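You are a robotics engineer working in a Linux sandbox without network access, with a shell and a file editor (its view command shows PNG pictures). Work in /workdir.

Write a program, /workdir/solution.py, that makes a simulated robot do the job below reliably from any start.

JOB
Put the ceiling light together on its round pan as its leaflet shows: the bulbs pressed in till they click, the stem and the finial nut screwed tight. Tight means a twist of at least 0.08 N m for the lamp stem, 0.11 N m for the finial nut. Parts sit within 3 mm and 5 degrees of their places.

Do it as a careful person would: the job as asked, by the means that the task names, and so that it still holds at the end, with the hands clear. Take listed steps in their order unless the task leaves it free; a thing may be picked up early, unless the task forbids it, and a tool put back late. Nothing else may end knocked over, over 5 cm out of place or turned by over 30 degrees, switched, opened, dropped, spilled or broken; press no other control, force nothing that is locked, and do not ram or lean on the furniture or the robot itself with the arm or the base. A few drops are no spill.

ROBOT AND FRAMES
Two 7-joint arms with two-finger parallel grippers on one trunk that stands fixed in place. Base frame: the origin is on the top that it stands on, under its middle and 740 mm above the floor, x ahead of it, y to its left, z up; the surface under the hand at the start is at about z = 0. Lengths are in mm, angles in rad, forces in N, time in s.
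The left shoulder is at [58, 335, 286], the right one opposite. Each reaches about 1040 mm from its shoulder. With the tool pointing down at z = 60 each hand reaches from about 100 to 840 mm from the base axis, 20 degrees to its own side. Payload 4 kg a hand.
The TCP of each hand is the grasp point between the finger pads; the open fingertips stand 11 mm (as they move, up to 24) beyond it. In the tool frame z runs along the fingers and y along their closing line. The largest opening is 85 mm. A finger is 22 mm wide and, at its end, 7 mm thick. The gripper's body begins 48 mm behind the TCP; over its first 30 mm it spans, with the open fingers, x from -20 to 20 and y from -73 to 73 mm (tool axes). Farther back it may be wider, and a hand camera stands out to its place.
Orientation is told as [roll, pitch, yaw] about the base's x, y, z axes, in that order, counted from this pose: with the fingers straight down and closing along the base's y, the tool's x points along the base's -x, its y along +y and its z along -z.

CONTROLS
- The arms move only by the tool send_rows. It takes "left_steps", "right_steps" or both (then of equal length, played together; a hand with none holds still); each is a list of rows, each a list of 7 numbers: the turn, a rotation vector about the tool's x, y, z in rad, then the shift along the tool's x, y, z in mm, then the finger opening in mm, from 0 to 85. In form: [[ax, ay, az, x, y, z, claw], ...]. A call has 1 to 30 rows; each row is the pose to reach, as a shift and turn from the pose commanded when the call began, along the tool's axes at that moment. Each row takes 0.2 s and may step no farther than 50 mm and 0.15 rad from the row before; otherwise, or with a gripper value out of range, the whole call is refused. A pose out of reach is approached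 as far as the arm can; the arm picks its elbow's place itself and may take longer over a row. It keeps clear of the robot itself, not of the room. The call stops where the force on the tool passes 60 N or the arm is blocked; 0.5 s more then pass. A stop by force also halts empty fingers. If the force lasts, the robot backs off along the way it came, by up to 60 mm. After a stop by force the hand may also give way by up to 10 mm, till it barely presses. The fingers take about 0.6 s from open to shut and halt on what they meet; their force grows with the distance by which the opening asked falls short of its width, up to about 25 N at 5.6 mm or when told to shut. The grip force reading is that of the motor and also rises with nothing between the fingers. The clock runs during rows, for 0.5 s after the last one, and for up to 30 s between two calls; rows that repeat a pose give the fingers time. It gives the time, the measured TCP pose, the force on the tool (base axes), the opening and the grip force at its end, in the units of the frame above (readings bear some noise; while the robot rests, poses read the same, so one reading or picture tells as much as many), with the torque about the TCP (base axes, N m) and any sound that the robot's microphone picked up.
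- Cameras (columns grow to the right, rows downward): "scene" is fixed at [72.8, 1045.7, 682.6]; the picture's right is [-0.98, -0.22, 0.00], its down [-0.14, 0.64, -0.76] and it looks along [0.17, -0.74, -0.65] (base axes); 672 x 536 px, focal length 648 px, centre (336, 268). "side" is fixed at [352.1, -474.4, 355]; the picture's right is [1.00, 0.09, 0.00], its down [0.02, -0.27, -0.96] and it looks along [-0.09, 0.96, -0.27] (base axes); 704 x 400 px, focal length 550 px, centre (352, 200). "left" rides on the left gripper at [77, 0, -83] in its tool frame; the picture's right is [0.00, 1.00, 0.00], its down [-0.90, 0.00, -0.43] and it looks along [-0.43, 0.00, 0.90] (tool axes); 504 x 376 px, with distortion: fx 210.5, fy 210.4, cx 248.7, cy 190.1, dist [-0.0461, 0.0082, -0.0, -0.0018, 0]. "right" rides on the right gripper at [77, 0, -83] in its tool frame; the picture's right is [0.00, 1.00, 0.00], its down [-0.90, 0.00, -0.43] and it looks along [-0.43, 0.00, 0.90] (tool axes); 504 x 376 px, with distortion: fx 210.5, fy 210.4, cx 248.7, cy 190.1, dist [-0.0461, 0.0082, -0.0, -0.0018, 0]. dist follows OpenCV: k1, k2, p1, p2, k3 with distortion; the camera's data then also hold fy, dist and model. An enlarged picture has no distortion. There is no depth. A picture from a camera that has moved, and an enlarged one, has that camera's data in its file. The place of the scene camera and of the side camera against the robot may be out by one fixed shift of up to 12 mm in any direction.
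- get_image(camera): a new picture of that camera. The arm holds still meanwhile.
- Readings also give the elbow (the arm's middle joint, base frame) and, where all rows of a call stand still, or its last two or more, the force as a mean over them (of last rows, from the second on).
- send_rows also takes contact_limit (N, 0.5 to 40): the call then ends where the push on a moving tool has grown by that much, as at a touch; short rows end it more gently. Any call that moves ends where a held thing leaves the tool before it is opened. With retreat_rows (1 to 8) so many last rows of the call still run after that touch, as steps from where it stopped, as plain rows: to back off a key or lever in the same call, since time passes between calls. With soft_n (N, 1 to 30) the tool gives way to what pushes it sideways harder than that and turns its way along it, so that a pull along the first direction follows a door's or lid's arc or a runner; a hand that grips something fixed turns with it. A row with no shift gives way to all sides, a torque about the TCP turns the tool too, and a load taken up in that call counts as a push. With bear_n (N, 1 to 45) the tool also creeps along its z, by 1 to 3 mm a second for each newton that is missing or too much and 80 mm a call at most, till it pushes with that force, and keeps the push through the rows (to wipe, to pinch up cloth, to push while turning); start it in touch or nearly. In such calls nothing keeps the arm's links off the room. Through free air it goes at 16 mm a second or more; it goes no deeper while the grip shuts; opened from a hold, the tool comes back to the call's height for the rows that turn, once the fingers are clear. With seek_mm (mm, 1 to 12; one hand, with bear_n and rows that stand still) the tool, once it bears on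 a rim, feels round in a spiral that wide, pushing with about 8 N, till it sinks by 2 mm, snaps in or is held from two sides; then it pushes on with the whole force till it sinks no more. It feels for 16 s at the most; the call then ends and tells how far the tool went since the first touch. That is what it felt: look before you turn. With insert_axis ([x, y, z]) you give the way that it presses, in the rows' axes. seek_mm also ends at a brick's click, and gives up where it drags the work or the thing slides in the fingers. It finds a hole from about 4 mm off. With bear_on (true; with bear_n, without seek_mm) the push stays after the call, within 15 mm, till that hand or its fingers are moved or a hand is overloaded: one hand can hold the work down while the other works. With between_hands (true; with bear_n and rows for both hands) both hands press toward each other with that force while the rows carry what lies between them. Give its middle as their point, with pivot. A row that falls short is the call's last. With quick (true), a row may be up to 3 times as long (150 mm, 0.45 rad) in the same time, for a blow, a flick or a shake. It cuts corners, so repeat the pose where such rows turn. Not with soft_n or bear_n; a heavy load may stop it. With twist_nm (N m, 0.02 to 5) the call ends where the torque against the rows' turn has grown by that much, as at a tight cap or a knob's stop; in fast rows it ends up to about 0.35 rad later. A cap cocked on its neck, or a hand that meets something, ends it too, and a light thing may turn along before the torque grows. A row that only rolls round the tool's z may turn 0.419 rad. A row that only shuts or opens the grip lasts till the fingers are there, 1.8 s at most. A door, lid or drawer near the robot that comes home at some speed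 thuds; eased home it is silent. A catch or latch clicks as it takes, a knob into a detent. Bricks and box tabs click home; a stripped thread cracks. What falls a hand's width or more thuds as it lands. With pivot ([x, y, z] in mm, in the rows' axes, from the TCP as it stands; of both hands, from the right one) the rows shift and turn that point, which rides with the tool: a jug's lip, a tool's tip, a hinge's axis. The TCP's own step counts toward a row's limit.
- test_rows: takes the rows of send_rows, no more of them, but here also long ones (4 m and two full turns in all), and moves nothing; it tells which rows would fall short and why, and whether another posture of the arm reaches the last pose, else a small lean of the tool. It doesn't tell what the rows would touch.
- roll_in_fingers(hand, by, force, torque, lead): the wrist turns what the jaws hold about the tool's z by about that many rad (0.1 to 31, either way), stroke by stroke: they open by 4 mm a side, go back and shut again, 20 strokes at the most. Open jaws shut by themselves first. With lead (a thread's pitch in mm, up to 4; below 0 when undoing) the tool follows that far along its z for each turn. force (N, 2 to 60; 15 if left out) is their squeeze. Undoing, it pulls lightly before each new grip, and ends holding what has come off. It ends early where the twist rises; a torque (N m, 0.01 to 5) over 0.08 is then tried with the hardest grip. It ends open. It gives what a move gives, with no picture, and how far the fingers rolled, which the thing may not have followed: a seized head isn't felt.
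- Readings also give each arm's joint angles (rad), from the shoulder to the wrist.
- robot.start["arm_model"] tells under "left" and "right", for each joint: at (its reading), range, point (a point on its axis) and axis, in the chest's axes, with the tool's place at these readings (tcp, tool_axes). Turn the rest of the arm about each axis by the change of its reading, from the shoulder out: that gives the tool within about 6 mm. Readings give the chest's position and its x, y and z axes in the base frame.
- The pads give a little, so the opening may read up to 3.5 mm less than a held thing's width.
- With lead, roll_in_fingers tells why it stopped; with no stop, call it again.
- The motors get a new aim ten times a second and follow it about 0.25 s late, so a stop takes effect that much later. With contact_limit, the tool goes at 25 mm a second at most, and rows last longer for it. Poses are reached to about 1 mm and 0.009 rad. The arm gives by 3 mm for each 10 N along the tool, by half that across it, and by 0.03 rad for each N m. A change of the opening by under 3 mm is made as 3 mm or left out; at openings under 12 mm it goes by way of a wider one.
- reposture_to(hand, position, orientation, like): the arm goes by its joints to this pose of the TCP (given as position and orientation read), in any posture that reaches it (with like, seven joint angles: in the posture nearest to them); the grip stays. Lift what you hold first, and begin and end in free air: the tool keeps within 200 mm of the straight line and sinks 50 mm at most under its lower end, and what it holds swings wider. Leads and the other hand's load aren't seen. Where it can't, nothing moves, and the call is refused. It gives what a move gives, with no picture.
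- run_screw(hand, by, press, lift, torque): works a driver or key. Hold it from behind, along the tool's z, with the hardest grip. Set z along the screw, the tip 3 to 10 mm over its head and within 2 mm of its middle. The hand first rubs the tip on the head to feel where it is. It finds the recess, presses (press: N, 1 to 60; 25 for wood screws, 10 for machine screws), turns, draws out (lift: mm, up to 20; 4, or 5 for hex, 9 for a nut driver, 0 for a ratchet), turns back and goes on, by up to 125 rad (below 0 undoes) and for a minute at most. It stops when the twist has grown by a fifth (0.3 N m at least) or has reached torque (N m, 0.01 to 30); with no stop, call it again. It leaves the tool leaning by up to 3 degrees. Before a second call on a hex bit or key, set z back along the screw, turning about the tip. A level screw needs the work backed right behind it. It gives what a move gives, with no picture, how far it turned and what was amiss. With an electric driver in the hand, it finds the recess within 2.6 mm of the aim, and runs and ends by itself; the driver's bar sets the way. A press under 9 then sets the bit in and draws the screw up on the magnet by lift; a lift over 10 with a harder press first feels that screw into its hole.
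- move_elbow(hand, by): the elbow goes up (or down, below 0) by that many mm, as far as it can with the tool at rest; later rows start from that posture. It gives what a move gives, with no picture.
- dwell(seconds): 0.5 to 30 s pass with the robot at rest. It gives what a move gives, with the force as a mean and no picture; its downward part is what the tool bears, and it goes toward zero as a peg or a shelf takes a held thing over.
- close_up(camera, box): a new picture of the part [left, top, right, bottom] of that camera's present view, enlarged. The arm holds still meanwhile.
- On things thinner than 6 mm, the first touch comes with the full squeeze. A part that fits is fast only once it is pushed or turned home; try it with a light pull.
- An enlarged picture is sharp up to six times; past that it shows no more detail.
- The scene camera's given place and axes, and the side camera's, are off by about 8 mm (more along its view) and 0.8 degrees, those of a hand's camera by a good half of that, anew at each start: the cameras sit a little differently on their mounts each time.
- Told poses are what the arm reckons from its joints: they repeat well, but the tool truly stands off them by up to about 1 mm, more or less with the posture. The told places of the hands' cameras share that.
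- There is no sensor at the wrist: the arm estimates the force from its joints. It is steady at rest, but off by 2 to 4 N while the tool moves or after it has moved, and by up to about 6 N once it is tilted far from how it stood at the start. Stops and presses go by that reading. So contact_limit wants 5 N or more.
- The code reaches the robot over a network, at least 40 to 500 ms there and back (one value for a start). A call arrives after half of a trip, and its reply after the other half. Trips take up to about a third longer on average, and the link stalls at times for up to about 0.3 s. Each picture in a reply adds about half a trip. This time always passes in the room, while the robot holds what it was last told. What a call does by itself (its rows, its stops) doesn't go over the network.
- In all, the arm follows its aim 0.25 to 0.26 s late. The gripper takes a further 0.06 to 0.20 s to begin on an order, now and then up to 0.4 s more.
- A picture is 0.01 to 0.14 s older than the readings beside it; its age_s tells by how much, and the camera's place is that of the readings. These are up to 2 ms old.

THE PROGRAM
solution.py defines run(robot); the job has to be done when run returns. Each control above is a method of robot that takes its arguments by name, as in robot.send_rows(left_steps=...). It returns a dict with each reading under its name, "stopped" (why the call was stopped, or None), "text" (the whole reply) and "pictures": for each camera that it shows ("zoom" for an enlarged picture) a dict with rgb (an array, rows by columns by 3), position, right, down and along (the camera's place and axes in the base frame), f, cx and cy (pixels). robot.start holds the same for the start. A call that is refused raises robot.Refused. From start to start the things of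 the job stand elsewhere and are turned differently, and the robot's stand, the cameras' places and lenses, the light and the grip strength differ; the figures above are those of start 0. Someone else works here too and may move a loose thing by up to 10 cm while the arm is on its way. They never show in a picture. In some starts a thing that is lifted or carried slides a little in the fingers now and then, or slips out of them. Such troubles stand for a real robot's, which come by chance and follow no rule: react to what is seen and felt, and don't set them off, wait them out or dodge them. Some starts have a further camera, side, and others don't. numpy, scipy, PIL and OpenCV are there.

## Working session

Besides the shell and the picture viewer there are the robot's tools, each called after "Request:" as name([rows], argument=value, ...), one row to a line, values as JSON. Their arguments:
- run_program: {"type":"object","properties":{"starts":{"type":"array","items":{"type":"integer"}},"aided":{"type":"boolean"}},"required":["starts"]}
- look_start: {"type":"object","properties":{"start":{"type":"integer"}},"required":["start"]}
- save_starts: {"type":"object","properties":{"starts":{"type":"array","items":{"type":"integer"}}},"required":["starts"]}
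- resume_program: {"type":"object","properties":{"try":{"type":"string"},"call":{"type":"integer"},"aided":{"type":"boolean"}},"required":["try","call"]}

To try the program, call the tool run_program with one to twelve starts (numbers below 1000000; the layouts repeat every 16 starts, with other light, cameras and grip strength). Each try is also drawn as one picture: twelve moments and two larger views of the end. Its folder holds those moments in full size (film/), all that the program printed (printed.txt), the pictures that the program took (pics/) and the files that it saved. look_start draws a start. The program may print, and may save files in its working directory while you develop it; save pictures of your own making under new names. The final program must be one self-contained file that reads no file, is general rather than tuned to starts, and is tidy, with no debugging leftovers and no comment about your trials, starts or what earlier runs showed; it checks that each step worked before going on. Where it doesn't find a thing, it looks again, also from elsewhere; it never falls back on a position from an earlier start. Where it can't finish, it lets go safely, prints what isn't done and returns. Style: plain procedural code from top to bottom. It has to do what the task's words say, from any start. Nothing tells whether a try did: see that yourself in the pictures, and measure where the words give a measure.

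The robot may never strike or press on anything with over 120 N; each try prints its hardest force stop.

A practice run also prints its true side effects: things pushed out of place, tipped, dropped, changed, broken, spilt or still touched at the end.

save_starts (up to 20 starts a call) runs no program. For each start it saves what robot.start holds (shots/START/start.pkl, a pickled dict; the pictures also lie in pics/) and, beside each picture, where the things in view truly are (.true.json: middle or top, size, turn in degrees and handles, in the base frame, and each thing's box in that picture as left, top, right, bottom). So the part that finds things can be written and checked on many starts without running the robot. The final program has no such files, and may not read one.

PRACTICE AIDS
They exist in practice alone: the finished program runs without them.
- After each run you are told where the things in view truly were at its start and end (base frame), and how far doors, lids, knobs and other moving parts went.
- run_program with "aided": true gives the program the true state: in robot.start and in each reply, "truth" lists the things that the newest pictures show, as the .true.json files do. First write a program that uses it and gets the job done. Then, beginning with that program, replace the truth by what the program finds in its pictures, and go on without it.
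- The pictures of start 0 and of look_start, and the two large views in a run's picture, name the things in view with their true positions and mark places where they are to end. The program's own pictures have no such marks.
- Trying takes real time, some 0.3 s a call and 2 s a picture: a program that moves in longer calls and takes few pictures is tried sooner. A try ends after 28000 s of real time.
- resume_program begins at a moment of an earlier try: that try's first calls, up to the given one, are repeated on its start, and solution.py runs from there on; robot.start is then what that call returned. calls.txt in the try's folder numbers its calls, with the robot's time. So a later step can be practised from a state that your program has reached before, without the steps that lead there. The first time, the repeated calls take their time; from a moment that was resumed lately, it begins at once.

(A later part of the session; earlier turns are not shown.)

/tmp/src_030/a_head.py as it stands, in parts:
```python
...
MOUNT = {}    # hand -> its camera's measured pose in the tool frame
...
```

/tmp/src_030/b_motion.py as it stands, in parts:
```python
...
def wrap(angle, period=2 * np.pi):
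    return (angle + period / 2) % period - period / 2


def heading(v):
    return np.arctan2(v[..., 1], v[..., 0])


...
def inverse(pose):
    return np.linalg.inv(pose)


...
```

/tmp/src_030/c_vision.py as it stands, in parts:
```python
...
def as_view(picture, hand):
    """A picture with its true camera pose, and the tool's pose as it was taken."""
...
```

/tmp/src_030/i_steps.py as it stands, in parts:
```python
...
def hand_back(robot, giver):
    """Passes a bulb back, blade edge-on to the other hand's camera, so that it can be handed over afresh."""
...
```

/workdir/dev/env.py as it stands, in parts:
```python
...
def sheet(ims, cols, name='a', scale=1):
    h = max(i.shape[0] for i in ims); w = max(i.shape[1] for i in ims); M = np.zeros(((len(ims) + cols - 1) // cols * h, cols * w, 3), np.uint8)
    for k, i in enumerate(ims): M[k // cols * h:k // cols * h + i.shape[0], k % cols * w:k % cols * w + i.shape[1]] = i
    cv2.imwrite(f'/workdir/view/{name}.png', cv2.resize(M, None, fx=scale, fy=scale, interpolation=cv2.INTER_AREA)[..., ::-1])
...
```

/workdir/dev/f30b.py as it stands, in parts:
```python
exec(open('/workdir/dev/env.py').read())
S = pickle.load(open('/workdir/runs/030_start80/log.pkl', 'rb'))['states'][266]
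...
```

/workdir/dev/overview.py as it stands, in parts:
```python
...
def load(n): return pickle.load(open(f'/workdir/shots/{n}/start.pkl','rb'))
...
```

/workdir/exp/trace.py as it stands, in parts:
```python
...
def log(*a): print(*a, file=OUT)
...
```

```bash
cd /workdir && awk '/== hand_over \[.right.\] after call 138/,/== pick \[.bulb.\] after call 230/' runs/030_start89/log.txt | cut -c1-220
```

```text
== hand_over ['right'] after call 138
   #139 245.5 send r [437.1, -29.2, 164.3] [-0.11, -0.76, 1.73] w20.8 F[1.5, 0.0, 0.0] q3 -0.6 q7 -1.0  
   #140 246.7 send r [439.8, -39.2, 164.2] [-0.0, -0.79, 1.57] w20.8 F[0.2, -0.1, -1.3] q3 -0.6 q7 -1.0  
   #141 248.0 send r [440.1, -39.3, 118.7] [0.01, -0.79, 1.57] w20.8 F[1.8, -0.6, 0.7] q3 -0.6 q7 -0.9  
      fit f142_014_sight_load share 0.80 [439.1, -42.0, 92.9] [-35.5, -34.7, -83.9] moved [-0.0, 1.8, -0.0]
      fit f142_015_sight_load share 0.80 [439.1, -41.8, 92.8] [-35.5, -34.6, -83.9] moved [-0.0, -1.2, -0.0]
      fit f142_016_sight_load share 0.80 [439.1, -41.8, 92.8] [-35.5, -34.6, -83.9] moved [-0.0, -1.2, -0.0]
      rel [19.7, 0.0, 16.4] [126.9, -1.3, -126.7]
   #143 250.5 send l [261.7, 700.1, 331.0] [-0.0, -0.0, -2.24] w42.5 F[-1.6, 2.5, -0.6] q3 0.5 q7 0.3  
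   #144 251.8 send l [261.7, 700.1, 330.9] [-0.0, -0.0, -2.24] w35.5 F[-1.7, 2.5, -0.7] q3 0.5 q7 0.3  
   #145 255.4 send l [355.1, 357.0, 330.1] [0.38, -0.14, -2.82] w35.5 F[-1.3, 1.9, -0.5] q3 0.2 q7 0.2  
   #146 258.1 send l [439.0, 47.7, 329.6] [0.78, -0.02, -3.14] w35.5 F[2.1, 1.3, -0.9] q3 -0.1 q7 0.2  
   #147 260.4 send l [439.2, 48.0, 183.6] [0.78, -0.02, -3.13] w35.5 F[0.8, 1.3, -0.3] q3 -0.2 q7 0.6  
      fit f148_017_hand_over share 0.76 [439.3, -40.0, 94.0] [-35.5, -34.7, -83.9] moved [1.1, 1.4, 1.2]
   #149 261.6 send l [438.8, 25.0, 158.9] [0.78, -0.02, -3.13] w35.5 F[-0.3, 3.2, -0.3] q3 -0.2 q7 0.7  
   #150 264.7 send{'contact_limit': 6} l [439.7, -0.2, 135.1] [0.78, -0.01, -3.13] w35.5 F[0.3, 2.4, -0.2] q3 -0.3 q7 0.8  
   #151 266.1 send l [439.8, 0.1, 134.7] [0.78, -0.02, -3.12] w20.8 F[0.0, 4.2, -0.1] q3 -0.3 q7 0.8  
   #152 267.4 send r [439.6, -39.4, 118.8] [0.0, -0.79, 1.57] w29.5 F[1.4, -0.3, 0.0] q3 -0.6 q7 -0.9  
   #153 268.7 send r [440.1, -82.1, 161.1] [0.0, -0.78, 1.56] w29.5 F[-0.4, 0.6, 0.5] q3 -0.5 q7 -1.0  
      fit f154_018_sight_load share 0.79 [439.0, -42.7, 93.1] [-35.7, -34.7, -84.6] moved [-0.3, -2.7, -0.9]
      fit f154_019_sight_load share 0.80 [439.0, -42.7, 93.1] [-35.7, -34.7, -84.6] moved [-0.2, -3.6, 1.0]
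      fit f154_020_sight_load share 0.80 [439.0, -42.7, 93.1] [-35.7, -34.7, -84.6] moved [-0.2, -3.6, 1.0]
      rel [-0.3, 0.0, 57.9] [126.4, 127.7, 0.3]
   #155 271.6 send r [440.3, -109.9, 189.6] [0.0, -0.78, 1.56] w29.5 F[-1.2, -0.9, -0.3] q3 -0.5 q7 -1.0  
   #156 275.9 send r [346.9, -417.9, 328.7] [-0.14, -0.36, 1.96] w29.5 F[0.6, -0.3, 0.7] q3 -0.2 q7 -0.6  
   #157 279.4 send r [261.4, -700.0, 327.0] [-0.0, -0.0, 2.24] w29.5 F[-1.3, 1.3, 0.7] q3 -0.0 q7 0.2  
   #158 280.2 send r [259.6, -700.6, 330.7] [-0.0, 0.0, 2.24] w29.5 F[-0.4, 1.1, -0.6] q3 -0.0 q7 0.2  
== fit_load ['left'] after call 158
   #159 284.4 send l [310.0, 461.1, 192.0] [0.0, 0.0, -2.94] w20.8 F[-1.2, -1.3, 0.3] q3 0.3 q7 0.3  
   #160 285.5 send l [310.2, 460.8, 117.7] [0.0, 0.0, -2.94] w20.8 F[-0.3, 0.6, -0.4] q3 0.3 q7 0.4  
      fit f161_021_sight_lamp share 0.67 [297.6, 421.1, -0.6] [-0.0, -0.0, -79.2] moved [0.1, -0.1, 0.3]
      fit f162_022_sight_lamp share 0.47 [297.6, 421.1, -0.7] [-0.0, -0.0, -79.2] moved [-0.0, -0.1, -0.1]
      fit f163_023_sight_load share 0.90 [309.4, 460.6, 58.5] [0.1, -0.4, -79.1] moved [-1.2, -0.3, -0.9]
      fit f163_024_sight_load share 0.90 [309.4, 460.6, 58.5] [0.1, -0.4, -79.1] moved [-1.9, -0.5, -3.3]
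      fit f163_025_sight_load share 0.90 [309.4, 460.6, 58.4] [0.2, -0.5, -79.1] moved [-1.6, -0.4, -4.9]
      rel [-1.5, 0.1, 58.9] [126.6, 127.9, -0.0]
   #164 287.9 send l [312.9, 461.7, 92.6] [0.0, 0.0, -2.94] w20.8 F[-0.6, 1.4, 0.0] q3 0.2 q7 0.5  
   #165 289.5 send{'contact_limit': 11} l [313.7, 461.9, 88.2] [0.0, 0.0, -2.94] w20.8 F[-1.3, 0.3, 0.8] q3 0.2 q7 0.5 stopped in row 5 (left hand): touch 
   #166 290.8 send{'contact_limit': 11} l [314.0, 462.0, 88.2] [0.0, 0.0, -2.94] w20.8 F[-1.9, 1.5, 1.4] q3 0.2 q7 0.5 stopped in row 3 (left hand): touch 
   high bulb 11.2
   #167 291.7 send l [313.3, 461.6, 91.8] [0.0, 0.0, -2.94] w20.8 F[-1.3, 1.9, -1.2] q3 0.2 q7 0.5  
   #168 292.8 send l [313.4, 463.2, 91.4] [-0.01, 0.0, -2.94] w20.8 F[-1.5, 1.4, -0.4] q3 0.2 q7 0.5  
   #169 294.6 send{'contact_limit': 11} l [312.9, 462.1, 85.9] [-0.01, 0.0, -2.94] w20.8 F[0.1, 0.6, 0.6] q3 0.2 q7 0.5 stopped in row 5 (left hand): touch 
   #170 295.8 send{'contact_limit': 11} l [312.9, 462.3, 85.9] [0.0, -0.0, -2.94] w20.8 F[0.3, -0.2, 0.4] q3 0.2 q7 0.5 stopped in row 3 (left hand): touch 
   high bulb 8.9
   #171 296.7 send l [313.0, 463.8, 91.6] [-0.0, 0.0, -2.94] w20.8 F[1.9, 0.8, -3.1] q3 0.2 q7 0.5  
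   #172 297.8 send l [311.2, 462.4, 91.3] [-0.0, 0.0, -2.95] w20.8 F[0.8, 0.9, -2.5] q3 0.2 q7 0.5  
   #173 299.5 send{'contact_limit': 11} l [312.7, 462.3, 85.9] [-0.0, 0.0, -2.95] w20.8 F[-1.1, 0.2, 0.0] q3 0.2 q7 0.5 stopped in row 5 (left hand): touch 
   #174 300.9 send{'contact_limit': 11} l [312.4, 462.3, 85.9] [0.0, 0.0, -2.95] w20.8 F[-1.7, 0.1, 0.5] q3 0.2 q7 0.5 stopped in row 3 (left hand): touch 
   high bulb 8.9
   #175 301.8 send l [311.4, 462.2, 92.1] [-0.01, 0.0, -2.95] w20.8 F[-0.4, 0.4, -2.4] q3 0.2 q7 0.5  
   #176 302.9 send l [314.4, 461.3, 91.7] [-0.01, 0.0, -2.95] w20.8 F[-1.2, 2.0, -1.0] q3 0.2 q7 0.5  
   #177 304.5 send{'contact_limit': 11} l [314.8, 461.4, 88.2] [-0.01, 0.0, -2.95] w20.8 F[-1.2, 2.8, -0.2] q3 0.2 q7 0.5 stopped in row 5 (left hand): touch 
   #178 305.8 send{'contact_limit': 11} l [315.0, 461.4, 88.1] [-0.01, 0.0, -2.95] w20.8 F[-2.0, 2.4, -0.5] q3 0.2 q7 0.5 stopped in row 3 (left hand): touch 
   high bulb 11.1
   #179 306.7 send l [314.5, 461.2, 91.7] [-0.01, 0.0, -2.95] w20.8 F[-3.1, 0.7, -2.6] q3 0.2 q7 0.5  
   #180 307.8 send l [311.6, 464.6, 92.1] [0.0, -0.0, -2.94] w20.8 F[-2.7, 0.9, -0.8] q3 0.2 q7 0.5  
   #181 309.4 send{'contact_limit': 11} l [312.0, 464.8, 88.1] [0.0, -0.0, -2.94] w20.8 F[-1.9, 1.2, 1.5] q3 0.2 q7 0.5 stopped in row 4 (left hand): touch 
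   #182 310.7 send{'contact_limit': 11} l [311.9, 464.7, 88.1] [0.0, -0.0, -2.94] w20.8 F[-2.5, 1.3, 1.9] q3 0.2 q7 0.5 stopped in row 3 (left hand): touch 
   high bulb 11.1
   #183 311.6 send l [311.3, 464.5, 92.3] [0.0, -0.0, -2.94] w20.8 F[-1.2, 2.5, -1.6] q3 0.2 q7 0.5  
   #184 312.7 send l [311.9, 459.4, 92.1] [0.0, 0.0, -2.95] w20.8 F[-0.5, 1.8, 0.2] q3 0.2 q7 0.5  
   #185 314.2 send{'contact_limit': 11} l [310.9, 458.9, 88.2] [0.0, 0.0, -2.95] w20.8 F[-2.3, -0.1, 1.7] q3 0.2 q7 0.5 stopped in row 4 (left hand): touch 
   #186 315.6 send{'contact_limit': 11} l [311.7, 459.2, 88.2] [0.0, 0.0, -2.95] w20.8 F[-0.3, 0.7, 0.8] q3 0.2 q7 0.5 stopped in row 3 (left hand): touch 
   high bulb 11.2
   #187 316.5 send l [311.9, 459.9, 91.5] [0.0, 0.0, -2.95] w20.8 F[-1.3, -0.1, -1.3] q3 0.2 q7 0.5  
!! TROUBLE in set_on_lamp: the bulb didn't go down into its place
== take_stock [] after call 187
   #188 317.7 send l [311.8, 459.3, 152.5] [-0.0, 0.0, -2.95] w20.8 F[-0.6, 0.4, -1.8] q3 0.3 q7 0.4  
== hand_back ['left'] after call 188
   #189 322.0 send l [443.6, -3.6, 191.5] [0.78, -0.01, -3.13] w20.8 F[1.1, 1.5, -2.1] q3 -0.2 q7 0.5  
   #190 323.1 send l [440.9, -1.6, 135.5] [0.78, -0.01, -3.13] w20.8 F[0.8, 2.9, 1.5] q3 -0.3 q7 0.7  
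   #191 324.4 send r [259.7, -700.5, 330.4] [-0.0, 0.0, 2.24] w35.5 F[-0.7, 0.8, -0.6] q3 -0.0 q7 0.2  
   #192 327.9 send r [352.8, -382.2, 331.9] [-0.15, -0.38, 1.97] w35.5 F[-2.5, -1.9, 0.2] q3 -0.2 q7 -0.6  
   #193 332.0 send r [439.0, -90.2, 332.6] [-0.0, -0.79, 1.57] w35.5 F[-1.9, -2.0, 0.6] q3 -0.5 q7 -1.3  
   #194 333.5 send r [439.0, -89.7, 172.4] [-0.0, -0.79, 1.57] w35.5 F[0.1, -2.2, 0.6] q3 -0.5 q7 -1.0  
      fit f195_026_hand_back share 0.59 [440.7, -42.6, 93.9] [-35.2, -35.2, -84.9] moved [0.1, 0.1, 0.4]
   #196 334.9 send r [441.3, -62.7, 144.4] [-0.0, -0.78, 1.58] w35.5 F[-2.0, -0.6, -0.2] q3 -0.5 q7 -0.9  
   #197 337.9 send{'contact_limit': 6} r [441.4, -38.1, 120.1] [-0.0, -0.78, 1.58] w35.5 F[-1.1, -0.4, 2.2] q3 -0.6 q7 -0.9  
   #198 339.4 send r [441.2, -38.2, 120.0] [-0.0, -0.78, 1.58] w20.8 F[-1.7, -0.8, 1.9] q3 -0.6 q7 -0.9  
   #199 340.9 send l [441.1, -1.2, 135.6] [0.78, -0.0, -3.13] w29.2 F[0.4, 2.9, 0.5] q3 -0.3 q7 0.7  
   #200 342.0 send l [441.3, 40.9, 178.2] [0.78, -0.0, -3.13] w29.2 F[-0.1, -0.7, -1.9] q3 -0.2 q7 0.6  
   #201 345.5 send l [345.5, 389.1, 329.9] [0.34, -0.15, -2.75] w29.2 F[-0.6, -1.1, -3.6] q3 0.2 q7 0.2  
   #202 348.5 send l [260.8, 701.5, 329.8] [0.0, 0.0, -2.24] w29.2 F[-0.8, 0.7, 1.0] q3 0.5 q7 0.3  
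   #203 349.4 send l [260.9, 700.8, 330.0] [-0.0, 0.0, -2.24] w29.2 F[-0.9, 0.6, 0.9] q3 0.5 q7 0.3  
== hand_over ['right'] after call 203
   #204 351.2 send r [441.0, -39.6, 165.3] [-0.0, -0.78, 1.58] w20.8 F[-0.7, 0.9, -0.6] q3 -0.5 q7 -1.0  
   #205 353.1 send r [441.5, -39.4, 120.9] [-0.0, -0.78, 1.58] w20.8 F[0.0, -1.0, -0.7] q3 -0.6 q7 -0.9  
      fit f206_027_sight_load share 0.88 [440.9, -44.0, 94.6] [-36.5, 31.9, 77.6] moved [-0.2, -0.2, -0.4]
      fit f206_028_sight_load share 0.90 [440.9, -44.0, 94.7] [-36.5, 31.9, 77.6] moved [-0.2, 0.8, -0.4]
      fit f206_029_sight_load share 0.88 [440.9, -43.9, 94.6] [-36.5, 31.9, 77.6] moved [-0.2, -3.5, 0.6]
      rel [21.5, 0.2, 15.3] [6.4, -90.4, -5.9]
   #207 355.6 send l [260.9, 700.8, 329.9] [-0.0, 0.0, -2.24] w35.2 F[-0.9, 0.8, 1.0] q3 0.5 q7 0.3  
   #208 359.2 send l [354.6, 357.7, 329.8] [0.39, -0.11, -2.9] w35.2 F[-1.0, 1.4, 0.4] q3 0.2 q7 0.3  
   #209 362.7 send l [440.5, 48.6, 329.6] [0.77, 0.1, 3.04] w35.2 F[0.0, 1.6, 0.0] q3 -0.2 q7 0.3  
   #210 364.9 send l [441.0, 47.5, 185.3] [0.77, 0.1, 3.04] w35.2 F[-0.8, 5.2, 0.1] q3 -0.2 q7 0.8  
      fit f211_030_hand_over share 0.80 [440.2, -42.8, 94.5] [-36.5, 31.9, 77.6] moved [0.5, -0.1, 0.3]
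   #212 366.3 send l [439.5, 21.9, 161.1] [0.77, 0.09, 3.04] w35.2 F[0.9, 2.5, -1.5] q3 -0.3 q7 0.8  
   #213 369.4 send{'contact_limit': 6} l [439.9, -3.4, 136.7] [0.77, 0.1, 3.04] w35.2 F[-0.3, 4.3, -0.4] q3 -0.3 q7 0.9  
   #214 370.9 send l [439.9, -2.5, 136.5] [0.77, 0.09, 3.04] w20.8 F[0.1, 6.4, -1.2] q3 -0.3 q7 0.9  
   #215 372.2 send r [441.1, -39.5, 121.1] [-0.0, -0.78, 1.58] w29.5 F[-0.7, -0.8, -0.9] q3 -0.6 q7 -0.9  
   #216 373.3 send r [440.6, -81.4, 163.3] [-0.0, -0.78, 1.57] w29.5 F[0.8, 0.2, 0.4] q3 -0.5 q7 -0.9  
      fit f217_031_sight_load share 0.77 [440.5, -45.1, 95.1] [-36.2, 32.6, 77.0] moved [0.3, -2.3, 0.6]
      fit f217_032_sight_load share 0.76 [440.5, -45.1, 95.1] [-36.2, 32.6, 77.0] moved [0.1, -4.2, 1.4]
      fit f217_033_sight_load share 0.76 [440.5, -45.1, 95.1] [-36.2, 32.6, 77.0] moved [0.1, -4.2, 1.4]
      rel [-0.6, 0.3, 58.4] [-127.3, 126.9, -1.2]
   #218 376.2 send r [441.4, -110.2, 191.7] [-0.01, -0.78, 1.58] w29.5 F[-1.3, -1.0, -1.2] q3 -0.5 q7 -1.0  
   #219 380.4 send r [348.2, -417.4, 329.4] [-0.14, -0.35, 1.96] w29.5 F[-1.2, 0.8, 2.0] q3 -0.2 q7 -0.6  
   #220 383.8 send r [262.1, -700.7, 328.8] [0.0, -0.0, 2.24] w29.5 F[-1.6, 2.2, -0.1] q3 -0.0 q7 0.2  
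   #221 384.7 send r [262.2, -700.7, 328.4] [0.0, -0.01, 2.24] w29.5 F[-1.5, 1.4, -0.4] q3 -0.0 q7 0.2  
== fit_load ['left'] after call 221
   #222 388.4 send l [325.4, 387.7, 195.0] [-0.01, 0.02, -2.95] w20.8 F[-0.7, 1.9, 0.2] q3 0.2 q7 0.0  
   #223 389.5 send l [325.7, 388.4, 121.0] [-0.01, 0.02, -2.95] w20.8 F[-1.2, -0.2, -1.0] q3 0.2 q7 0.1  
      fit f224_034_sight_lamp share 0.65 [297.3, 421.9, -0.9] [-0.0, -0.0, -79.3] moved [-0.2, -0.2, -0.3]
      fit f225_035_sight_lamp share 0.50 [297.3, 421.8, -0.9] [-0.0, -0.0, -79.2] moved [0.0, -0.1, 0.0]
      fit f226_036_sight_load share 0.87 [326.9, 389.0, 62.4] [-1.4, -1.7, 100.8] moved [0.9, 0.2, -0.4]
      fit f226_037_sight_load share 0.85 [326.9, 389.0, 62.3] [-1.5, -1.7, 100.8] moved [-1.3, -0.2, -3.6]
      fit f226_038_sight_load share 0.85 [326.9, 389.0, 62.3] [-1.5, -1.8, 100.8] moved [-1.3, -0.2, -3.6]
      rel [0.3, 0.2, 58.9] [126.9, -126.4, -0.7]
   #227 391.9 send l [326.2, 388.2, 91.3] [-0.01, -0.03, -2.95] w20.8 F[0.8, 0.5, 2.6] q3 0.2 q7 0.1  
   #228 394.2 send{'contact_limit': 11} l [326.1, 388.4, 77.1] [-0.01, -0.02, -2.95] w20.8 F[-0.8, 2.7, -0.9] q3 0.1 q7 0.1 stopped in row 8 (left hand): touch {'heard': 'snap'}
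   high bulb 0.3
   #229 395.5 send l [326.2, 388.6, 78.1] [-0.01, -0.02, -2.95] w29.2 F[0.4, 2.5, -1.2] q3 0.1 q7 0.1  
   #230 396.7 send l [326.2, 388.1, 148.2] [-0.01, -0.02, -2.95] w29.2 F[0.1, -0.3, -2.7] q3 0.2 q7 0.1  
== pick ['bulb'] after call 230
```

```bash
cd /workdir && for s in 76 77 78 79 81 83; do echo "=== $s"; grep -E "^!!|high" runs/030_start$s/log.txt | cut -c1-120 | tr '\n' ';' | sed 's/  */ /g'; echo; done
```

```text
=== 76
 high reflector 0.0; high bulb 1.7; high bulb 0.6;!! TROUBLE in pick: the left hand met something on its way down to the bulb; high bulb 1.1; high stem 0.8; high dome 0.2; high ring 5.4; high finial 2.4;
=== 77
 high reflector 0.0;!! TROUBLE in sight_part: the bulb isn't where it was; high bulb 1.6; high bulb 9.4; high bulb 11.3; high bulb 10.9; high bulb 11.1; high bulb 11.1; high bulb 11.2;!! TROUBLE in set_on_lamp: the bulb didn't go down into its place; high bulb 1.2; high bulb 6.5; high stem -0.5; high dome 0.3; high ring 14.9; high ring 14.3; high ring 13.4; high ring 7.0; high finial 0.9;
=== 78
 high reflector 0.3;!! TROUBLE in pick: the right hand didn't get hold of the bulb; high bulb -0.3; high bulb 2.2; high bulb -0.3; high stem 0.3; high dome 0.7; high ring 6.0; high finial 1.3;
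=== 79
 high reflector 22.0; high reflector -0.0; high bulb 1.3; high bulb -0.5; high bulb 1.2; high stem -0.4; high dome 0.2; high ring 1.0; high finial 1.1;
=== 81
 high reflector 0.5; high bulb 1.7; high bulb 1.9; high bulb 1.7; high stem -0.4; high dome 0.3; high ring 1.2; high finial 0.9;
=== 83
 high reflector 0.8; high bulb 1.8; high bulb 1.8; high bulb 1.5; high stem -1.0; high dome -0.2; high ring 6.4; high finial 1.5;
```

```bash
cd /workdir && awk '/== fit_load \[.left.\] after call 263/,/== pick \[.dome.\] after call 413/' runs/030_start89/log.txt | grep -E "==|sight_lamp|contact_limit|high|rel|roll" | cut -c1-250
```

```text
== fit_load ['left'] after call 263
      fit f266_047_sight_lamp share 0.70 [297.8, 421.3, 0.1] [-0.0, -0.0, -79.5] moved [0.5, 0.5, 1.0]
      fit f267_048_sight_lamp share 0.52 [297.7, 421.4, -0.5] [-0.0, -0.0, -79.3] moved [-0.1, 0.0, -0.6]
      rel [0.1, 0.2, 57.5] [-126.9, -126.7, 1.3]
   #270 473.6 send{'contact_limit': 11} l [312.2, 461.8, 84.8] [-0.0, -0.02, -2.96] w20.8 F[-2.2, 2.3, 1.4] q3 0.3 q7 0.5 stopped in row 5 (left hand): touch 
   #271 475.0 send{'contact_limit': 11} l [312.1, 461.8, 84.8] [-0.0, -0.02, -2.96] w20.8 F[-2.7, 1.7, 1.4] q3 0.3 q7 0.5 stopped in row 3 (left hand): touch 
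   high bulb 8.9
   #274 478.5 send{'contact_limit': 11} l [313.5, 463.2, 86.2] [-0.0, -0.02, -2.96] w20.8 F[-3.0, 0.8, 2.3] q3 0.3 q7 0.5 stopped in row 5 (left hand): touch 
   #275 479.9 send{'contact_limit': 11} l [313.8, 463.3, 86.2] [-0.0, -0.02, -2.96] w20.8 F[-2.5, 1.2, 1.7] q3 0.3 q7 0.5 stopped in row 3 (left hand): touch 
   high bulb 10.3
   #278 483.6 send{'contact_limit': 11} l [311.7, 461.6, 84.8] [-0.01, -0.01, -2.96] w20.8 F[-1.1, 1.4, 0.5] q3 0.3 q7 0.5 stopped in row 5 (left hand): touch 
   #279 484.9 send{'contact_limit': 11} l [311.7, 461.6, 84.9] [-0.01, -0.01, -2.96] w20.8 F[-1.6, 2.1, 0.9] q3 0.3 q7 0.5 stopped in row 3 (left hand): touch 
   high bulb 9.0
   #282 488.5 send{'contact_limit': 11} l [314.3, 461.7, 86.1] [0.01, -0.02, -2.95] w20.8 F[-2.4, 2.8, 0.1] q3 0.3 q7 0.5 stopped in row 4 (left hand): touch 
   #283 489.8 send{'contact_limit': 11} l [314.6, 461.8, 86.1] [0.0, -0.02, -2.95] w20.8 F[-1.9, 2.6, -0.2] q3 0.3 q7 0.5 stopped in row 3 (left hand): touch 
   high bulb 10.2
   #286 493.4 send{'contact_limit': 11} l [312.0, 464.2, 86.0] [-0.0, -0.02, -2.96] w20.8 F[-2.9, 1.2, 1.6] q3 0.3 q7 0.5 stopped in row 5 (left hand): touch 
   #287 494.7 send{'contact_limit': 11} l [312.2, 464.4, 86.1] [-0.0, -0.02, -2.96] w20.8 F[-2.2, 1.7, 2.4] q3 0.3 q7 0.5 stopped in row 3 (left hand): touch 
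   high bulb 10.2
   #290 498.4 send{'contact_limit': 11} l [311.3, 459.7, 86.0] [-0.0, -0.02, -2.96] w20.8 F[-1.6, 0.3, 1.7] q3 0.3 q7 0.5 stopped in row 5 (left hand): touch 
   #291 499.7 send{'contact_limit': 11} l [311.5, 459.7, 86.0] [-0.0, -0.02, -2.96] w20.8 F[-2.4, 0.3, 1.4] q3 0.3 q7 0.5 stopped in row 3 (left hand): touch 
   high bulb 10.1
== take_stock [] after call 292
== hand_back ['left'] after call 293
   #302 521.6 send{'contact_limit': 6} r [321.4, 241.3, 118.6] [-0.0, -0.79, 1.57] w35.5 F[-0.3, -0.2, 1.5] q3 -0.8 q7 -1.4  
== hand_over ['right'] after call 307
      rel [25.3, 0.1, 14.5] [120.6, -10.3, -123.7]
   #318 549.7 send{'contact_limit': 6} l [320.4, 276.8, 134.8] [0.77, 0.26, 2.89] w35.2 F[0.0, 2.5, -0.3] q3 0.2 q7 1.7  
      rel [-0.1, -0.0, 62.2] [155.7, 90.2, 0.2]
== fit_load ['left'] after call 328
      fit f331_060_sight_lamp share 0.79 [297.5, 421.1, -0.6] [-0.0, -0.0, -79.0] moved [-0.2, -0.2, -0.1]
      fit f332_061_sight_lamp share 0.64 [297.6, 421.1, -0.7] [-0.0, -0.0, -79.0] moved [0.1, -0.0, -0.2]
      rel [-1.2, 0.3, 62.9] [155.7, 90.2, -0.9]
   #335 580.6 send{'contact_limit': 11} l [313.1, 461.0, 80.8] [-0.01, -0.01, 2.82] w20.8 F[-1.4, 0.5, -1.2] q3 0.2 q7 1.0 stopped in row 8 (left hand): touch {'heard': 'snap'}
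   high bulb -0.1
== pick ['bulb'] after call 337
   #344 597.5 send{'contact_limit': 6} l [408.2, 51.4, 26.1] [0.0, -0.01, 1.99] w28.5 F[-2.0, 1.0, 0.9] q3 -0.1 q7 0.4  
== put_down ['left'] after call 346
   #349 608.0 send{'contact_limit': 6} l [416.8, 29.4, 26.3] [-0.0, -0.0, 3.14] w20.8 F[-1.5, 1.3, 0.7] q3 0.1 q7 -0.6 stopped in row 12 (left hand): touch 
== pick ['bulb'] after call 351
   #364 642.0 send{'contact_limit': 6} r [440.6, 36.8, 25.8] [-0.0, -0.0, -3.14] w28.5 F[-1.5, 0.2, -1.4] q3 -0.2 q7 -0.9  
== hand_over ['right'] after call 366
      rel [19.7, -0.0, 15.9] [109.0, -31.9, -109.0]
   #376 666.2 send{'contact_limit': 6} l [440.8, 99.9, 96.0] [0.74, -0.48, -2.8] w35.2 F[-0.1, 1.4, 0.0] q3 -0.5 q7 0.2  
      rel [6.5, 0.0, 58.7] [-124.0, -123.4, 7.7]
== fit_load ['left'] after call 384
      fit f387_074_sight_lamp share 0.78 [298.9, 421.1, -0.4] [-0.0, -0.0, -79.3] moved [0.3, -0.1, 0.3]
      fit f388_075_sight_lamp share 0.60 [298.9, 420.9, -0.5] [-0.0, -0.0, -79.7] moved [-0.0, -0.2, -0.1]
      rel [6.6, 0.0, 58.2] [-123.7, -123.1, 8.1]
   #391 692.7 send{'contact_limit': 11} l [257.3, 412.8, 77.7] [-0.0, -0.12, -2.96] w20.8 F[-3.1, 0.8, -2.8] q3 -0.2 q7 -0.0 stopped in row 8 (left hand): touch {'heard': 'snap'}
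   high bulb 0.8
== pick ['stem'] after call 393
   #400 708.6 send{'contact_limit': 6} l [470.5, 337.6, 91.2] [0.0, 0.01, 3.14] w29.2 F[-1.1, 2.0, 0.6] q3 -0.3 q7 -0.2  
== fit_load ['left'] after call 402
      fit f405_080_sight_lamp share 0.64 [298.6, 420.9, -0.5] [-0.0, -0.0, -79.4] moved [-0.3, 0.0, 0.0]
      fit f406_081_sight_lamp share 0.40 [298.7, 421.0, -0.5] [-0.0, -0.0, -79.7] moved [0.1, 0.1, -0.0]
      rel [-2.6, -0.1, 86.8] [-179.9, -0.0, -0.1]
   #409 721.2 send{'contact_limit': 6} l [300.0, 421.2, 105.4] [-0.0, -0.0, -2.7] w22.0 F[-2.3, 1.1, 0.5] q3 -0.2 q7 -0.2 stopped in row 13 (left hand): touch 
   high stem -0.9
   #410 758.2 roll l [299.6, 423.8, 103.3] [0.0, 0.0, -0.13] w33.5 F[-3.4, 2.2, -1.7] q3 -1.4 q7 2.5  {'fingers rolled': 10.001, 'strokes': 4}
   #412 811.7 roll l [299.2, 423.7, 100.9] [0.0, 0.0, 1.31] w33.2 F[-1.9, 0.7, -0.9] q3 -1.2 q7 1.2 the twist at the wrist rose to the torque asked for {'fingers rolled': 8.57, 'strokes': 5}
== pick ['dome'] after call 413
```

```bash
cd /workdir && python3 - <<'EOF'
import glob, re
# pan yaw and xy through each run
for f in sorted(glob.glob('runs/02[78]*/log.txt') + glob.glob('runs/030*/log.txt')):
    out = []; step = ''; last = None
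    for l in open(f):
        m = re.search(r"high (\w+)", l)
        if m: step = m.group(1)[:3]
        m = re.search(r"sight_lamp share \S+ \[([-\d.]+), ([-\d.]+), [-\d.]+\] \[[-\d.]+, [-\d.]+, ([-\d.]+)\]", l)
        if m:
            x, y, a = map(float, m.groups())
            if last and (abs(a - last[2]) > 1.5 or abs(x - last[0]) + abs(y - last[1]) > 3): out.append(f"{step}:{a - last[2]:+.1f}deg/{x - last[0]:+.1f},{y - last[1]:+.1f}")
            last = (x, y, a)
    print(f.split('/')[1], out)
EOF
```

```text
027_start48 ['bul:+0.1deg/+1.7,-1.9', 'ste:+3.3deg/+5.6,+4.0', 'ste:+8.0deg/-0.6,-0.7', 'dom:-4.3deg/-0.6,+0.3', 'dom:+8.6deg/+0.5,+1.1', 'rin:-7.2deg/-0.3,-0.3']
027_start52 []
027_start53 ['ste:+10.7deg/-3.2,+5.1', 'ste:+11.1deg/+1.0,+1.1', 'dom:-2.8deg/+1.5,-0.3', 'rin:+5.7deg/+0.2,+0.0', 'rin:-4.3deg/+0.6,+0.1', 'fin:-1.4deg/-6.5,-5.8']
027_start58 ['ste:-9.3deg/+0.5,+6.5', 'ste:+4.9deg/-0.4,+1.4', 'dom:-8.6deg/-0.6,+1.4', 'rin:+4.3deg/-0.1,-1.0', 'rin:+4.3deg/-0.4,-0.3', 'fin:+0.0deg/-6.1,+1.0']
028_start64 []
028_start65 []
028_start66 ['ste:-5.1deg/+0.5,-1.5', 'dom:+4.3deg/+1.8,-0.3', 'rin:-4.3deg/-0.9,-0.1', 'rin:+2.8deg/+0.5,+0.1']
028_start67 []
028_start68 ['dom:+4.3deg/+1.1,+0.4', 'dom:-5.7deg/+0.7,-1.7', 'rin:+8.6deg/-1.2,-0.3', 'rin:-4.3deg/+0.3,+0.3']
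028_start69 ['ste:-5.1deg/-1.3,+5.2', 'dom:+4.3deg/+1.5,-1.1', 'rin:-8.6deg/-1.4,-0.5', 'rin:-9.4deg/+0.2,+0.6']
028_start70 ['ste:-2.2deg/+0.2,+1.8', 'rin:-5.7deg/+0.3,+0.1', 'rin:+5.7deg/+0.6,+0.8']
028_start71 ['dom:+4.3deg/+0.8,+0.0', 'dom:+4.5deg/+0.3,-0.8', 'rin:-5.7deg/-0.1,+0.8', 'rin:+7.1deg/-0.1,+1.3']
028_start72 ['ste:-2.3deg/-0.8,-0.6', 'dom:-5.7deg/+0.9,+1.2', 'dom:+2.9deg/+0.4,+0.1']
028_start73 []
028_start74 []
028_start75 ['dom:+2.9deg/+0.6,+0.5', 'rin:-7.2deg/+0.4,-0.9']
030_start76 ['dom:+4.3deg/+1.1,+0.1', 'dom:-2.9deg/-0.4,-1.9', 'rin:+5.8deg/-0.5,+0.2', 'rin:-5.8deg/+0.6,+0.0']
030_start77 ['ste:-2.8deg/-1.1,+0.9', 'dom:-8.6deg/+0.5,+0.9', 'dom:-5.8deg/-1.0,-1.4', 'rin:+2.9deg/-0.4,-1.5', 'rin:+4.3deg/+0.4,+0.3']
030_start78 ['ste:-2.0deg/-0.5,+3.9', 'dom:+8.6deg/+0.9,+0.4', 'dom:-2.8deg/-2.2,+0.9', 'rin:+4.3deg/-1.6,-0.5', 'rin:-7.2deg/+0.4,+0.4']
030_start79 ['ste:-8.9deg/-2.5,+4.3', 'ste:-1.6deg/+0.2,-0.1', 'dom:-5.7deg/-0.3,-0.7', 'dom:-5.8deg/-0.2,-0.2', 'rin:+7.2deg/-0.2,+0.1', 'rin:+5.7deg/-0.3,-0.3']
030_start80 []
030_start81 ['dom:-6.7deg/+0.8,+0.4', 'dom:-3.7deg/+0.3,-0.2', 'rin:-8.6deg/-0.2,+0.2', 'rin:-4.3deg/+1.2,-0.3']
030_start83 ['dom:-2.9deg/+0.5,-0.6', 'dom:-8.6deg/+1.0,-1.1', 'rin:-5.7deg/+0.0,+0.1']
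030_start89 []
```

```bash
cd /workdir && cat > dev/f30c.py <<'EOF'
exec(open('/workdir/dev/env.py').read())
import re
for run in sorted(glob.glob('runs/02[78]*/log.pkl') + glob.glob('runs/030*/log.pkl')):
    txt = open(run.replace('log.pkl', 'log.txt')).read()
    if 'hand_back' not in txt: continue
    D = pickle.load(open(run, 'rb'))
    for m in re.finditer(r"== hand_back.*?== hand_over \['(\w+)'\] after call (\d+)", txt, re.S):
        hand, call = m.group(1), int(m.group(2))
        planned = D['states'][call]['LOAD'][hand]['pose']
        fits = [e for e in D['fits'] if int(e['name'][1:4]) > call and 'sight_load' in e['name']][:3]
        e = max(fits, key=lambda e: e['share']); MOUNT[e['hand']] = e['mount']; v = as_view(e['pics'][0], e['hand'])
        rel = inverse(planned) @ inverse(v['tool']) @ e['pose']
        print(run.split('/')[1], call, 'roll', round(np.degrees(wrap(heading(rel[:3, 0]), np.pi)), 1), rel[:3, 3].round(1))
EOF
python3 dev/f30c.py; awk '/== pick \[.bulb.\] after call 230/,/high bulb 8.9/' runs/030_start89/log.txt | grep -E "==|fit|rel|w20" | cut -c1-200; cat exp/resume.py
```

```text
027_start48 169 roll -8.2 [ 0.9 -0.4 -0.6]
027_start48 305 roll -5.0 [-1.6  0.   0.1]
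027_start52 174 roll 0.6 [ 2.5 -0.1 -1.2]
027_start53 275 roll 0.7 [ 0.6 -0.1 -0.6]
027_start53 524 roll 1.0 [-0.5 -0.3  1.2]
027_start58 177 roll 75.7 [2.3 0.  0.9]
027_start58 347 roll -78.0 [-7.3  0.1 -3. ]
028_start70 198 roll 13.2 [ 0.6 -0.3 -0.4]
028_start70 432 roll -7.1 [-0.6 -0.1 -0.8]
028_start72 228 roll -7.1 [-0.9 -0.2 -0.2]
030_start77 321 roll -10.7 [-0.6 -0.2  0.5]
030_start89 203 roll -7.8 [-0.1 -0.2 -0.5]
030_start89 307 roll 9.8 [ 0.6 -0.1 -4.3]
== pick ['bulb'] after call 230
      fit f240_039_sight_part share 0.93 [256.1, 236.9, 9.7] [-69.9, -71.1, -75.3] moved [-0.0, 1.1, -2.0]
   #243 426.2 send r [257.9, 258.2, 24.6] [-0.0, 0.0, 1.51] w20.8 F[-1.4, 0.7, -0.1] q3 0.0 q7 -2.9  
   #244 427.1 send r [258.0, 258.2, 69.7] [-0.0, 0.0, 1.51] w20.8 F[-1.5, -0.2, -0.8] q3 0.0 q7 -2.9  
== hand_over ['right'] after call 244
   #245 430.6 send r [320.1, 240.2, 165.5] [-0.0, -0.78, 1.57] w20.8 F[0.1, -2.1, -1.5] q3 -0.7 q7 -2.1  
   #246 431.7 send r [321.3, 239.9, 119.9] [0.0, -0.78, 1.57] w20.8 F[-0.4, -2.4, 0.1] q3 -0.7 q7 -2.1  
      fit f247_040_sight_load share 0.81 [320.5, 235.2, 95.0] [-33.6, -38.2, -90.7] moved [0.1, -0.1, 0.4]
      fit f247_041_sight_load share 0.82 [320.5, 235.3, 95.0] [-33.6, -38.2, -90.7] moved [0.1, -0.5, -0.1]
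      fit f247_042_sight_load share 0.82 [320.5, 235.3, 95.0] [-33.6, -38.2, -90.7] moved [0.1, -0.5, -0.1]
      rel [20.8, -0.1, 14.8] [-123.9, -6.5, 123.8]
      fit f251_043_hand_over share 0.79 [320.2, 234.9, 95.2] [-33.6, -38.2, -90.7] moved [0.2, -0.1, -0.3]
   #254 446.4 send l [320.0, 275.0, 136.0] [0.78, 0.08, 3.06] w20.8 F[-0.2, 2.3, -1.5] q3 0.2 q7 1.4  
      fit f257_044_sight_load share 0.73 [320.6, 235.4, 95.8] [-35.0, -38.8, -90.5] moved [0.4, 0.6, 0.6]
      fit f257_045_sight_load share 0.72 [320.6, 235.7, 95.7] [-35.0, -38.7, -90.5] moved [0.1, -2.9, 1.0]
      fit f257_046_sight_load share 0.73 [320.6, 235.7, 95.7] [-35.0, -38.7, -90.5] moved [0.1, -2.9, 1.0]
      rel [-0.3, 1.0, 57.9] [126.6, 126.3, -1.0]
== fit_load ['left'] after call 263
   #264 468.1 send l [312.6, 460.8, 194.6] [-0.03, 0.0, -2.96] w20.8 F[-3.7, 0.7, -0.2] q3 0.4 q7 0.3  
   #265 469.2 send l [312.5, 461.2, 119.3] [-0.02, 0.0, -2.96] w20.8 F[-3.0, 0.7, -1.0] q3 0.4 q7 0.4  
      fit f266_047_sight_lamp share 0.70 [297.8, 421.3, 0.1] [-0.0, -0.0, -79.5] moved [0.5, 0.5, 1.0]
      fit f267_048_sight_lamp share 0.52 [297.7, 421.4, -0.5] [-0.0, -0.0, -79.3] moved [-0.1, 0.0, -0.6]
      fit f268_049_sight_load share 0.85 [312.6, 462.7, 62.2] [1.9, 0.0, -79.4] moved [0.2, 0.9, 0.4]
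      fit f268_050_sight_load share 0.80 [312.6, 462.7, 62.6] [1.6, 0.2, -79.4] moved [-1.2, 0.6, -2.3]
      fit f268_051_sight_load share 0.80 [312.6, 462.7, 62.6] [1.6, 0.2, -79.4] moved [-1.2, 0.6, -2.3]
      rel [0.1, 0.2, 57.5] [-126.9, -126.7, 1.3]
   #269 471.8 send l [311.5, 461.7, 91.3] [-0.0, -0.02, -2.96] w20.8 F[-1.2, 1.5, 0.4] q3 0.3 q7 0.5  
   #270 473.6 send{'contact_limit': 11} l [312.2, 461.8, 84.8] [-0.0, -0.02, -2.96] w20.8 F[-2.2, 2.3, 1.4] q3 0.3 q7 0.5 stopped in row 5 (left hand): touch 
   #271 475.0 send{'contact_limit': 11} l [312.1, 461.8, 84.8] [-0.0, -0.02, -2.96] w20.8 F[-2.7, 1.7, 1.4] q3 0.3 q7 0.5 stopped in row 3 (left hand): touch 


def restore(robot, run_name, call):
    S = pickle.load(open(f'/workdir/runs/{run_name}/log.pkl', 'rb'))['states'][call]
    take_readings(robot.start); CALLS[0] = call
    for k, v in S.items():
        g = globals()[k]
        if isinstance(g, dict): g.clear(); g.update(v)
        else: g[:] = v
```

```bash
cd /workdir
cat > dev/f30d.py <<'EOF'
exec(open('/workdir/dev/env.py').read())
ims = []
for run in sorted(glob.glob('runs/02[678]*/log.pkl') + glob.glob('runs/030*/log.pkl')):
    D = pickle.load(open(run, 'rb'))
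    es = [e for e in D['fits'] if len(e['fitted']) == 5 and ('sight_part' in e['name'] or 'sight_load' in e['name'])]
    lv = [int(np.median(e['pic']['rgb'])) for e in D['surveys'][0]] if D.get('surveys') else []
    if es:
        print(run.split('/')[1], [(round(e['share'], 2), int(np.median(e['pics'][0]['rgb'])), round(float((e['pics'][0]['rgb'].min(-1) > 250).mean()), 2)) for e in es[:2]], lv[:16:2])
        ims.append(es[0]['pics'][0]['rgb'])
    else: print(run.split('/')[1], lv[:16:2])
sheet(ims, 7, 'a', 0.35)
EOF
python3 dev/f30d.py
```

```text
026_start32 [(np.float64(0.81), 74, 0.0), (np.float64(0.93), 196, 0.0)] [49, 115, 112, 92, 98, 121, 104, 62]
026_start33 [(np.float64(0.73), 77, 0.0), (np.float64(0.98), 181, 0.0)] [40, 41, 98, 110, 114, 86, 51, 38]
026_start34 [(np.float64(0.72), 71, 0.0), (np.float64(0.92), 186, 0.0)] [37, 39, 98, 100, 108, 96, 48, 37]
026_start35 [(np.float64(0.68), 84, 0.0), (np.float64(1.0), 178, 0.0)] [35, 35, 66, 106, 97, 68, 40, 39]
026_start38 [(np.float64(0.71), 104, 0.05), (np.float64(0.96), 206, 0.0)] [43, 41, 76, 120, 104, 75, 48, 43]
026_start39 [(np.float64(0.72), 89, 0.0), (np.float64(0.93), 189, 0.0)] [38, 41, 96, 102, 103, 83, 49, 40]
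026_start42 [(np.float64(0.75), 117, 0.02), (np.float64(0.98), 207, 0.0)] [107, 135, 113, 107, 94, 118, 116, 94]
027_start48 [(np.float64(0.92), 216, 0.0), (np.float64(0.94), 102, 0.0)] [53, 133, 120, 94, 95, 115, 105, 64]
027_start52 [111, 142, 117, 114, 103, 122, 133, 84]
027_start53 [(np.float64(0.92), 199, 0.0), (np.float64(0.9), 100, 0.0)] [68, 116, 119, 98, 89, 121, 119, 68]
027_start58 [(np.float64(1.0), 175, 0.0), (np.float64(0.94), 113, 0.0)] [113, 134, 119, 112, 109, 123, 142, 82]
028_start66 [(np.float64(0.86), 161, 0.0), (np.float64(0.88), 64, 0.0)] [35, 37, 88, 92, 98, 82, 46, 37]
028_start68 [(np.float64(0.98), 212, 0.0), (np.float64(1.0), 221, 0.0)] [98, 143, 121, 118, 94, 112, 128, 90]
028_start69 [(np.float64(0.95), 222, 0.02), (np.float64(0.98), 101, 0.0)] [72, 132, 115, 105, 94, 108, 134, 75]
028_start70 [(np.float64(0.98), 175, 0.0), (np.float64(0.96), 91, 0.0)] [40, 40, 74, 107, 110, 69, 47, 37]
028_start71 [(np.float64(0.9), 193, 0.0), (np.float64(0.92), 70, 0.0)] [37, 43, 96, 113, 123, 96, 52, 42]
028_start72 [(np.float64(0.98), 209, 0.0), (np.float64(0.98), 93, 0.0)] [39, 48, 95, 103, 118, 101, 50, 45]
028_start75 [(np.float64(0.93), 206, 0.0), (np.float64(0.88), 91, 0.0)] [36, 33, 65, 103, 101, 70, 39, 37]
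030_start76 [(np.float64(0.98), 200, 0.0), (np.float64(0.98), 91, 0.0)] [36, 35, 67, 115, 103, 69, 40, 38]
030_start77 [(np.float64(0.98), 167, 0.0), (np.float64(0.92), 95, 0.0)] [42, 40, 71, 120, 113, 73, 42, 41]
030_start78 [(np.float64(0.98), 170, 0.0), (np.float64(0.98), 110, 0.0)] [51, 98, 115, 110, 99, 134, 116, 64]
030_start79 [(np.float64(0.96), 198, 0.0), (np.float64(1.0), 93, 0.0)] [56, 103, 98, 86, 80, 102, 92, 73]
030_start80 [63, 149, 131, 114, 114, 149, 130, 72]
030_start81 [(np.float64(0.95), 155, 0.0), (np.float64(0.98), 76, 0.0)] [29, 36, 82, 92, 97, 82, 40, 31]
030_start83 [(np.float64(0.93), 205, 0.0), (np.float64(0.91), 100, 0.0)] [37, 42, 77, 119, 124, 75, 45, 44]
030_start89 [74, 189, 165, 156, 147, 181, 165, 101]
```

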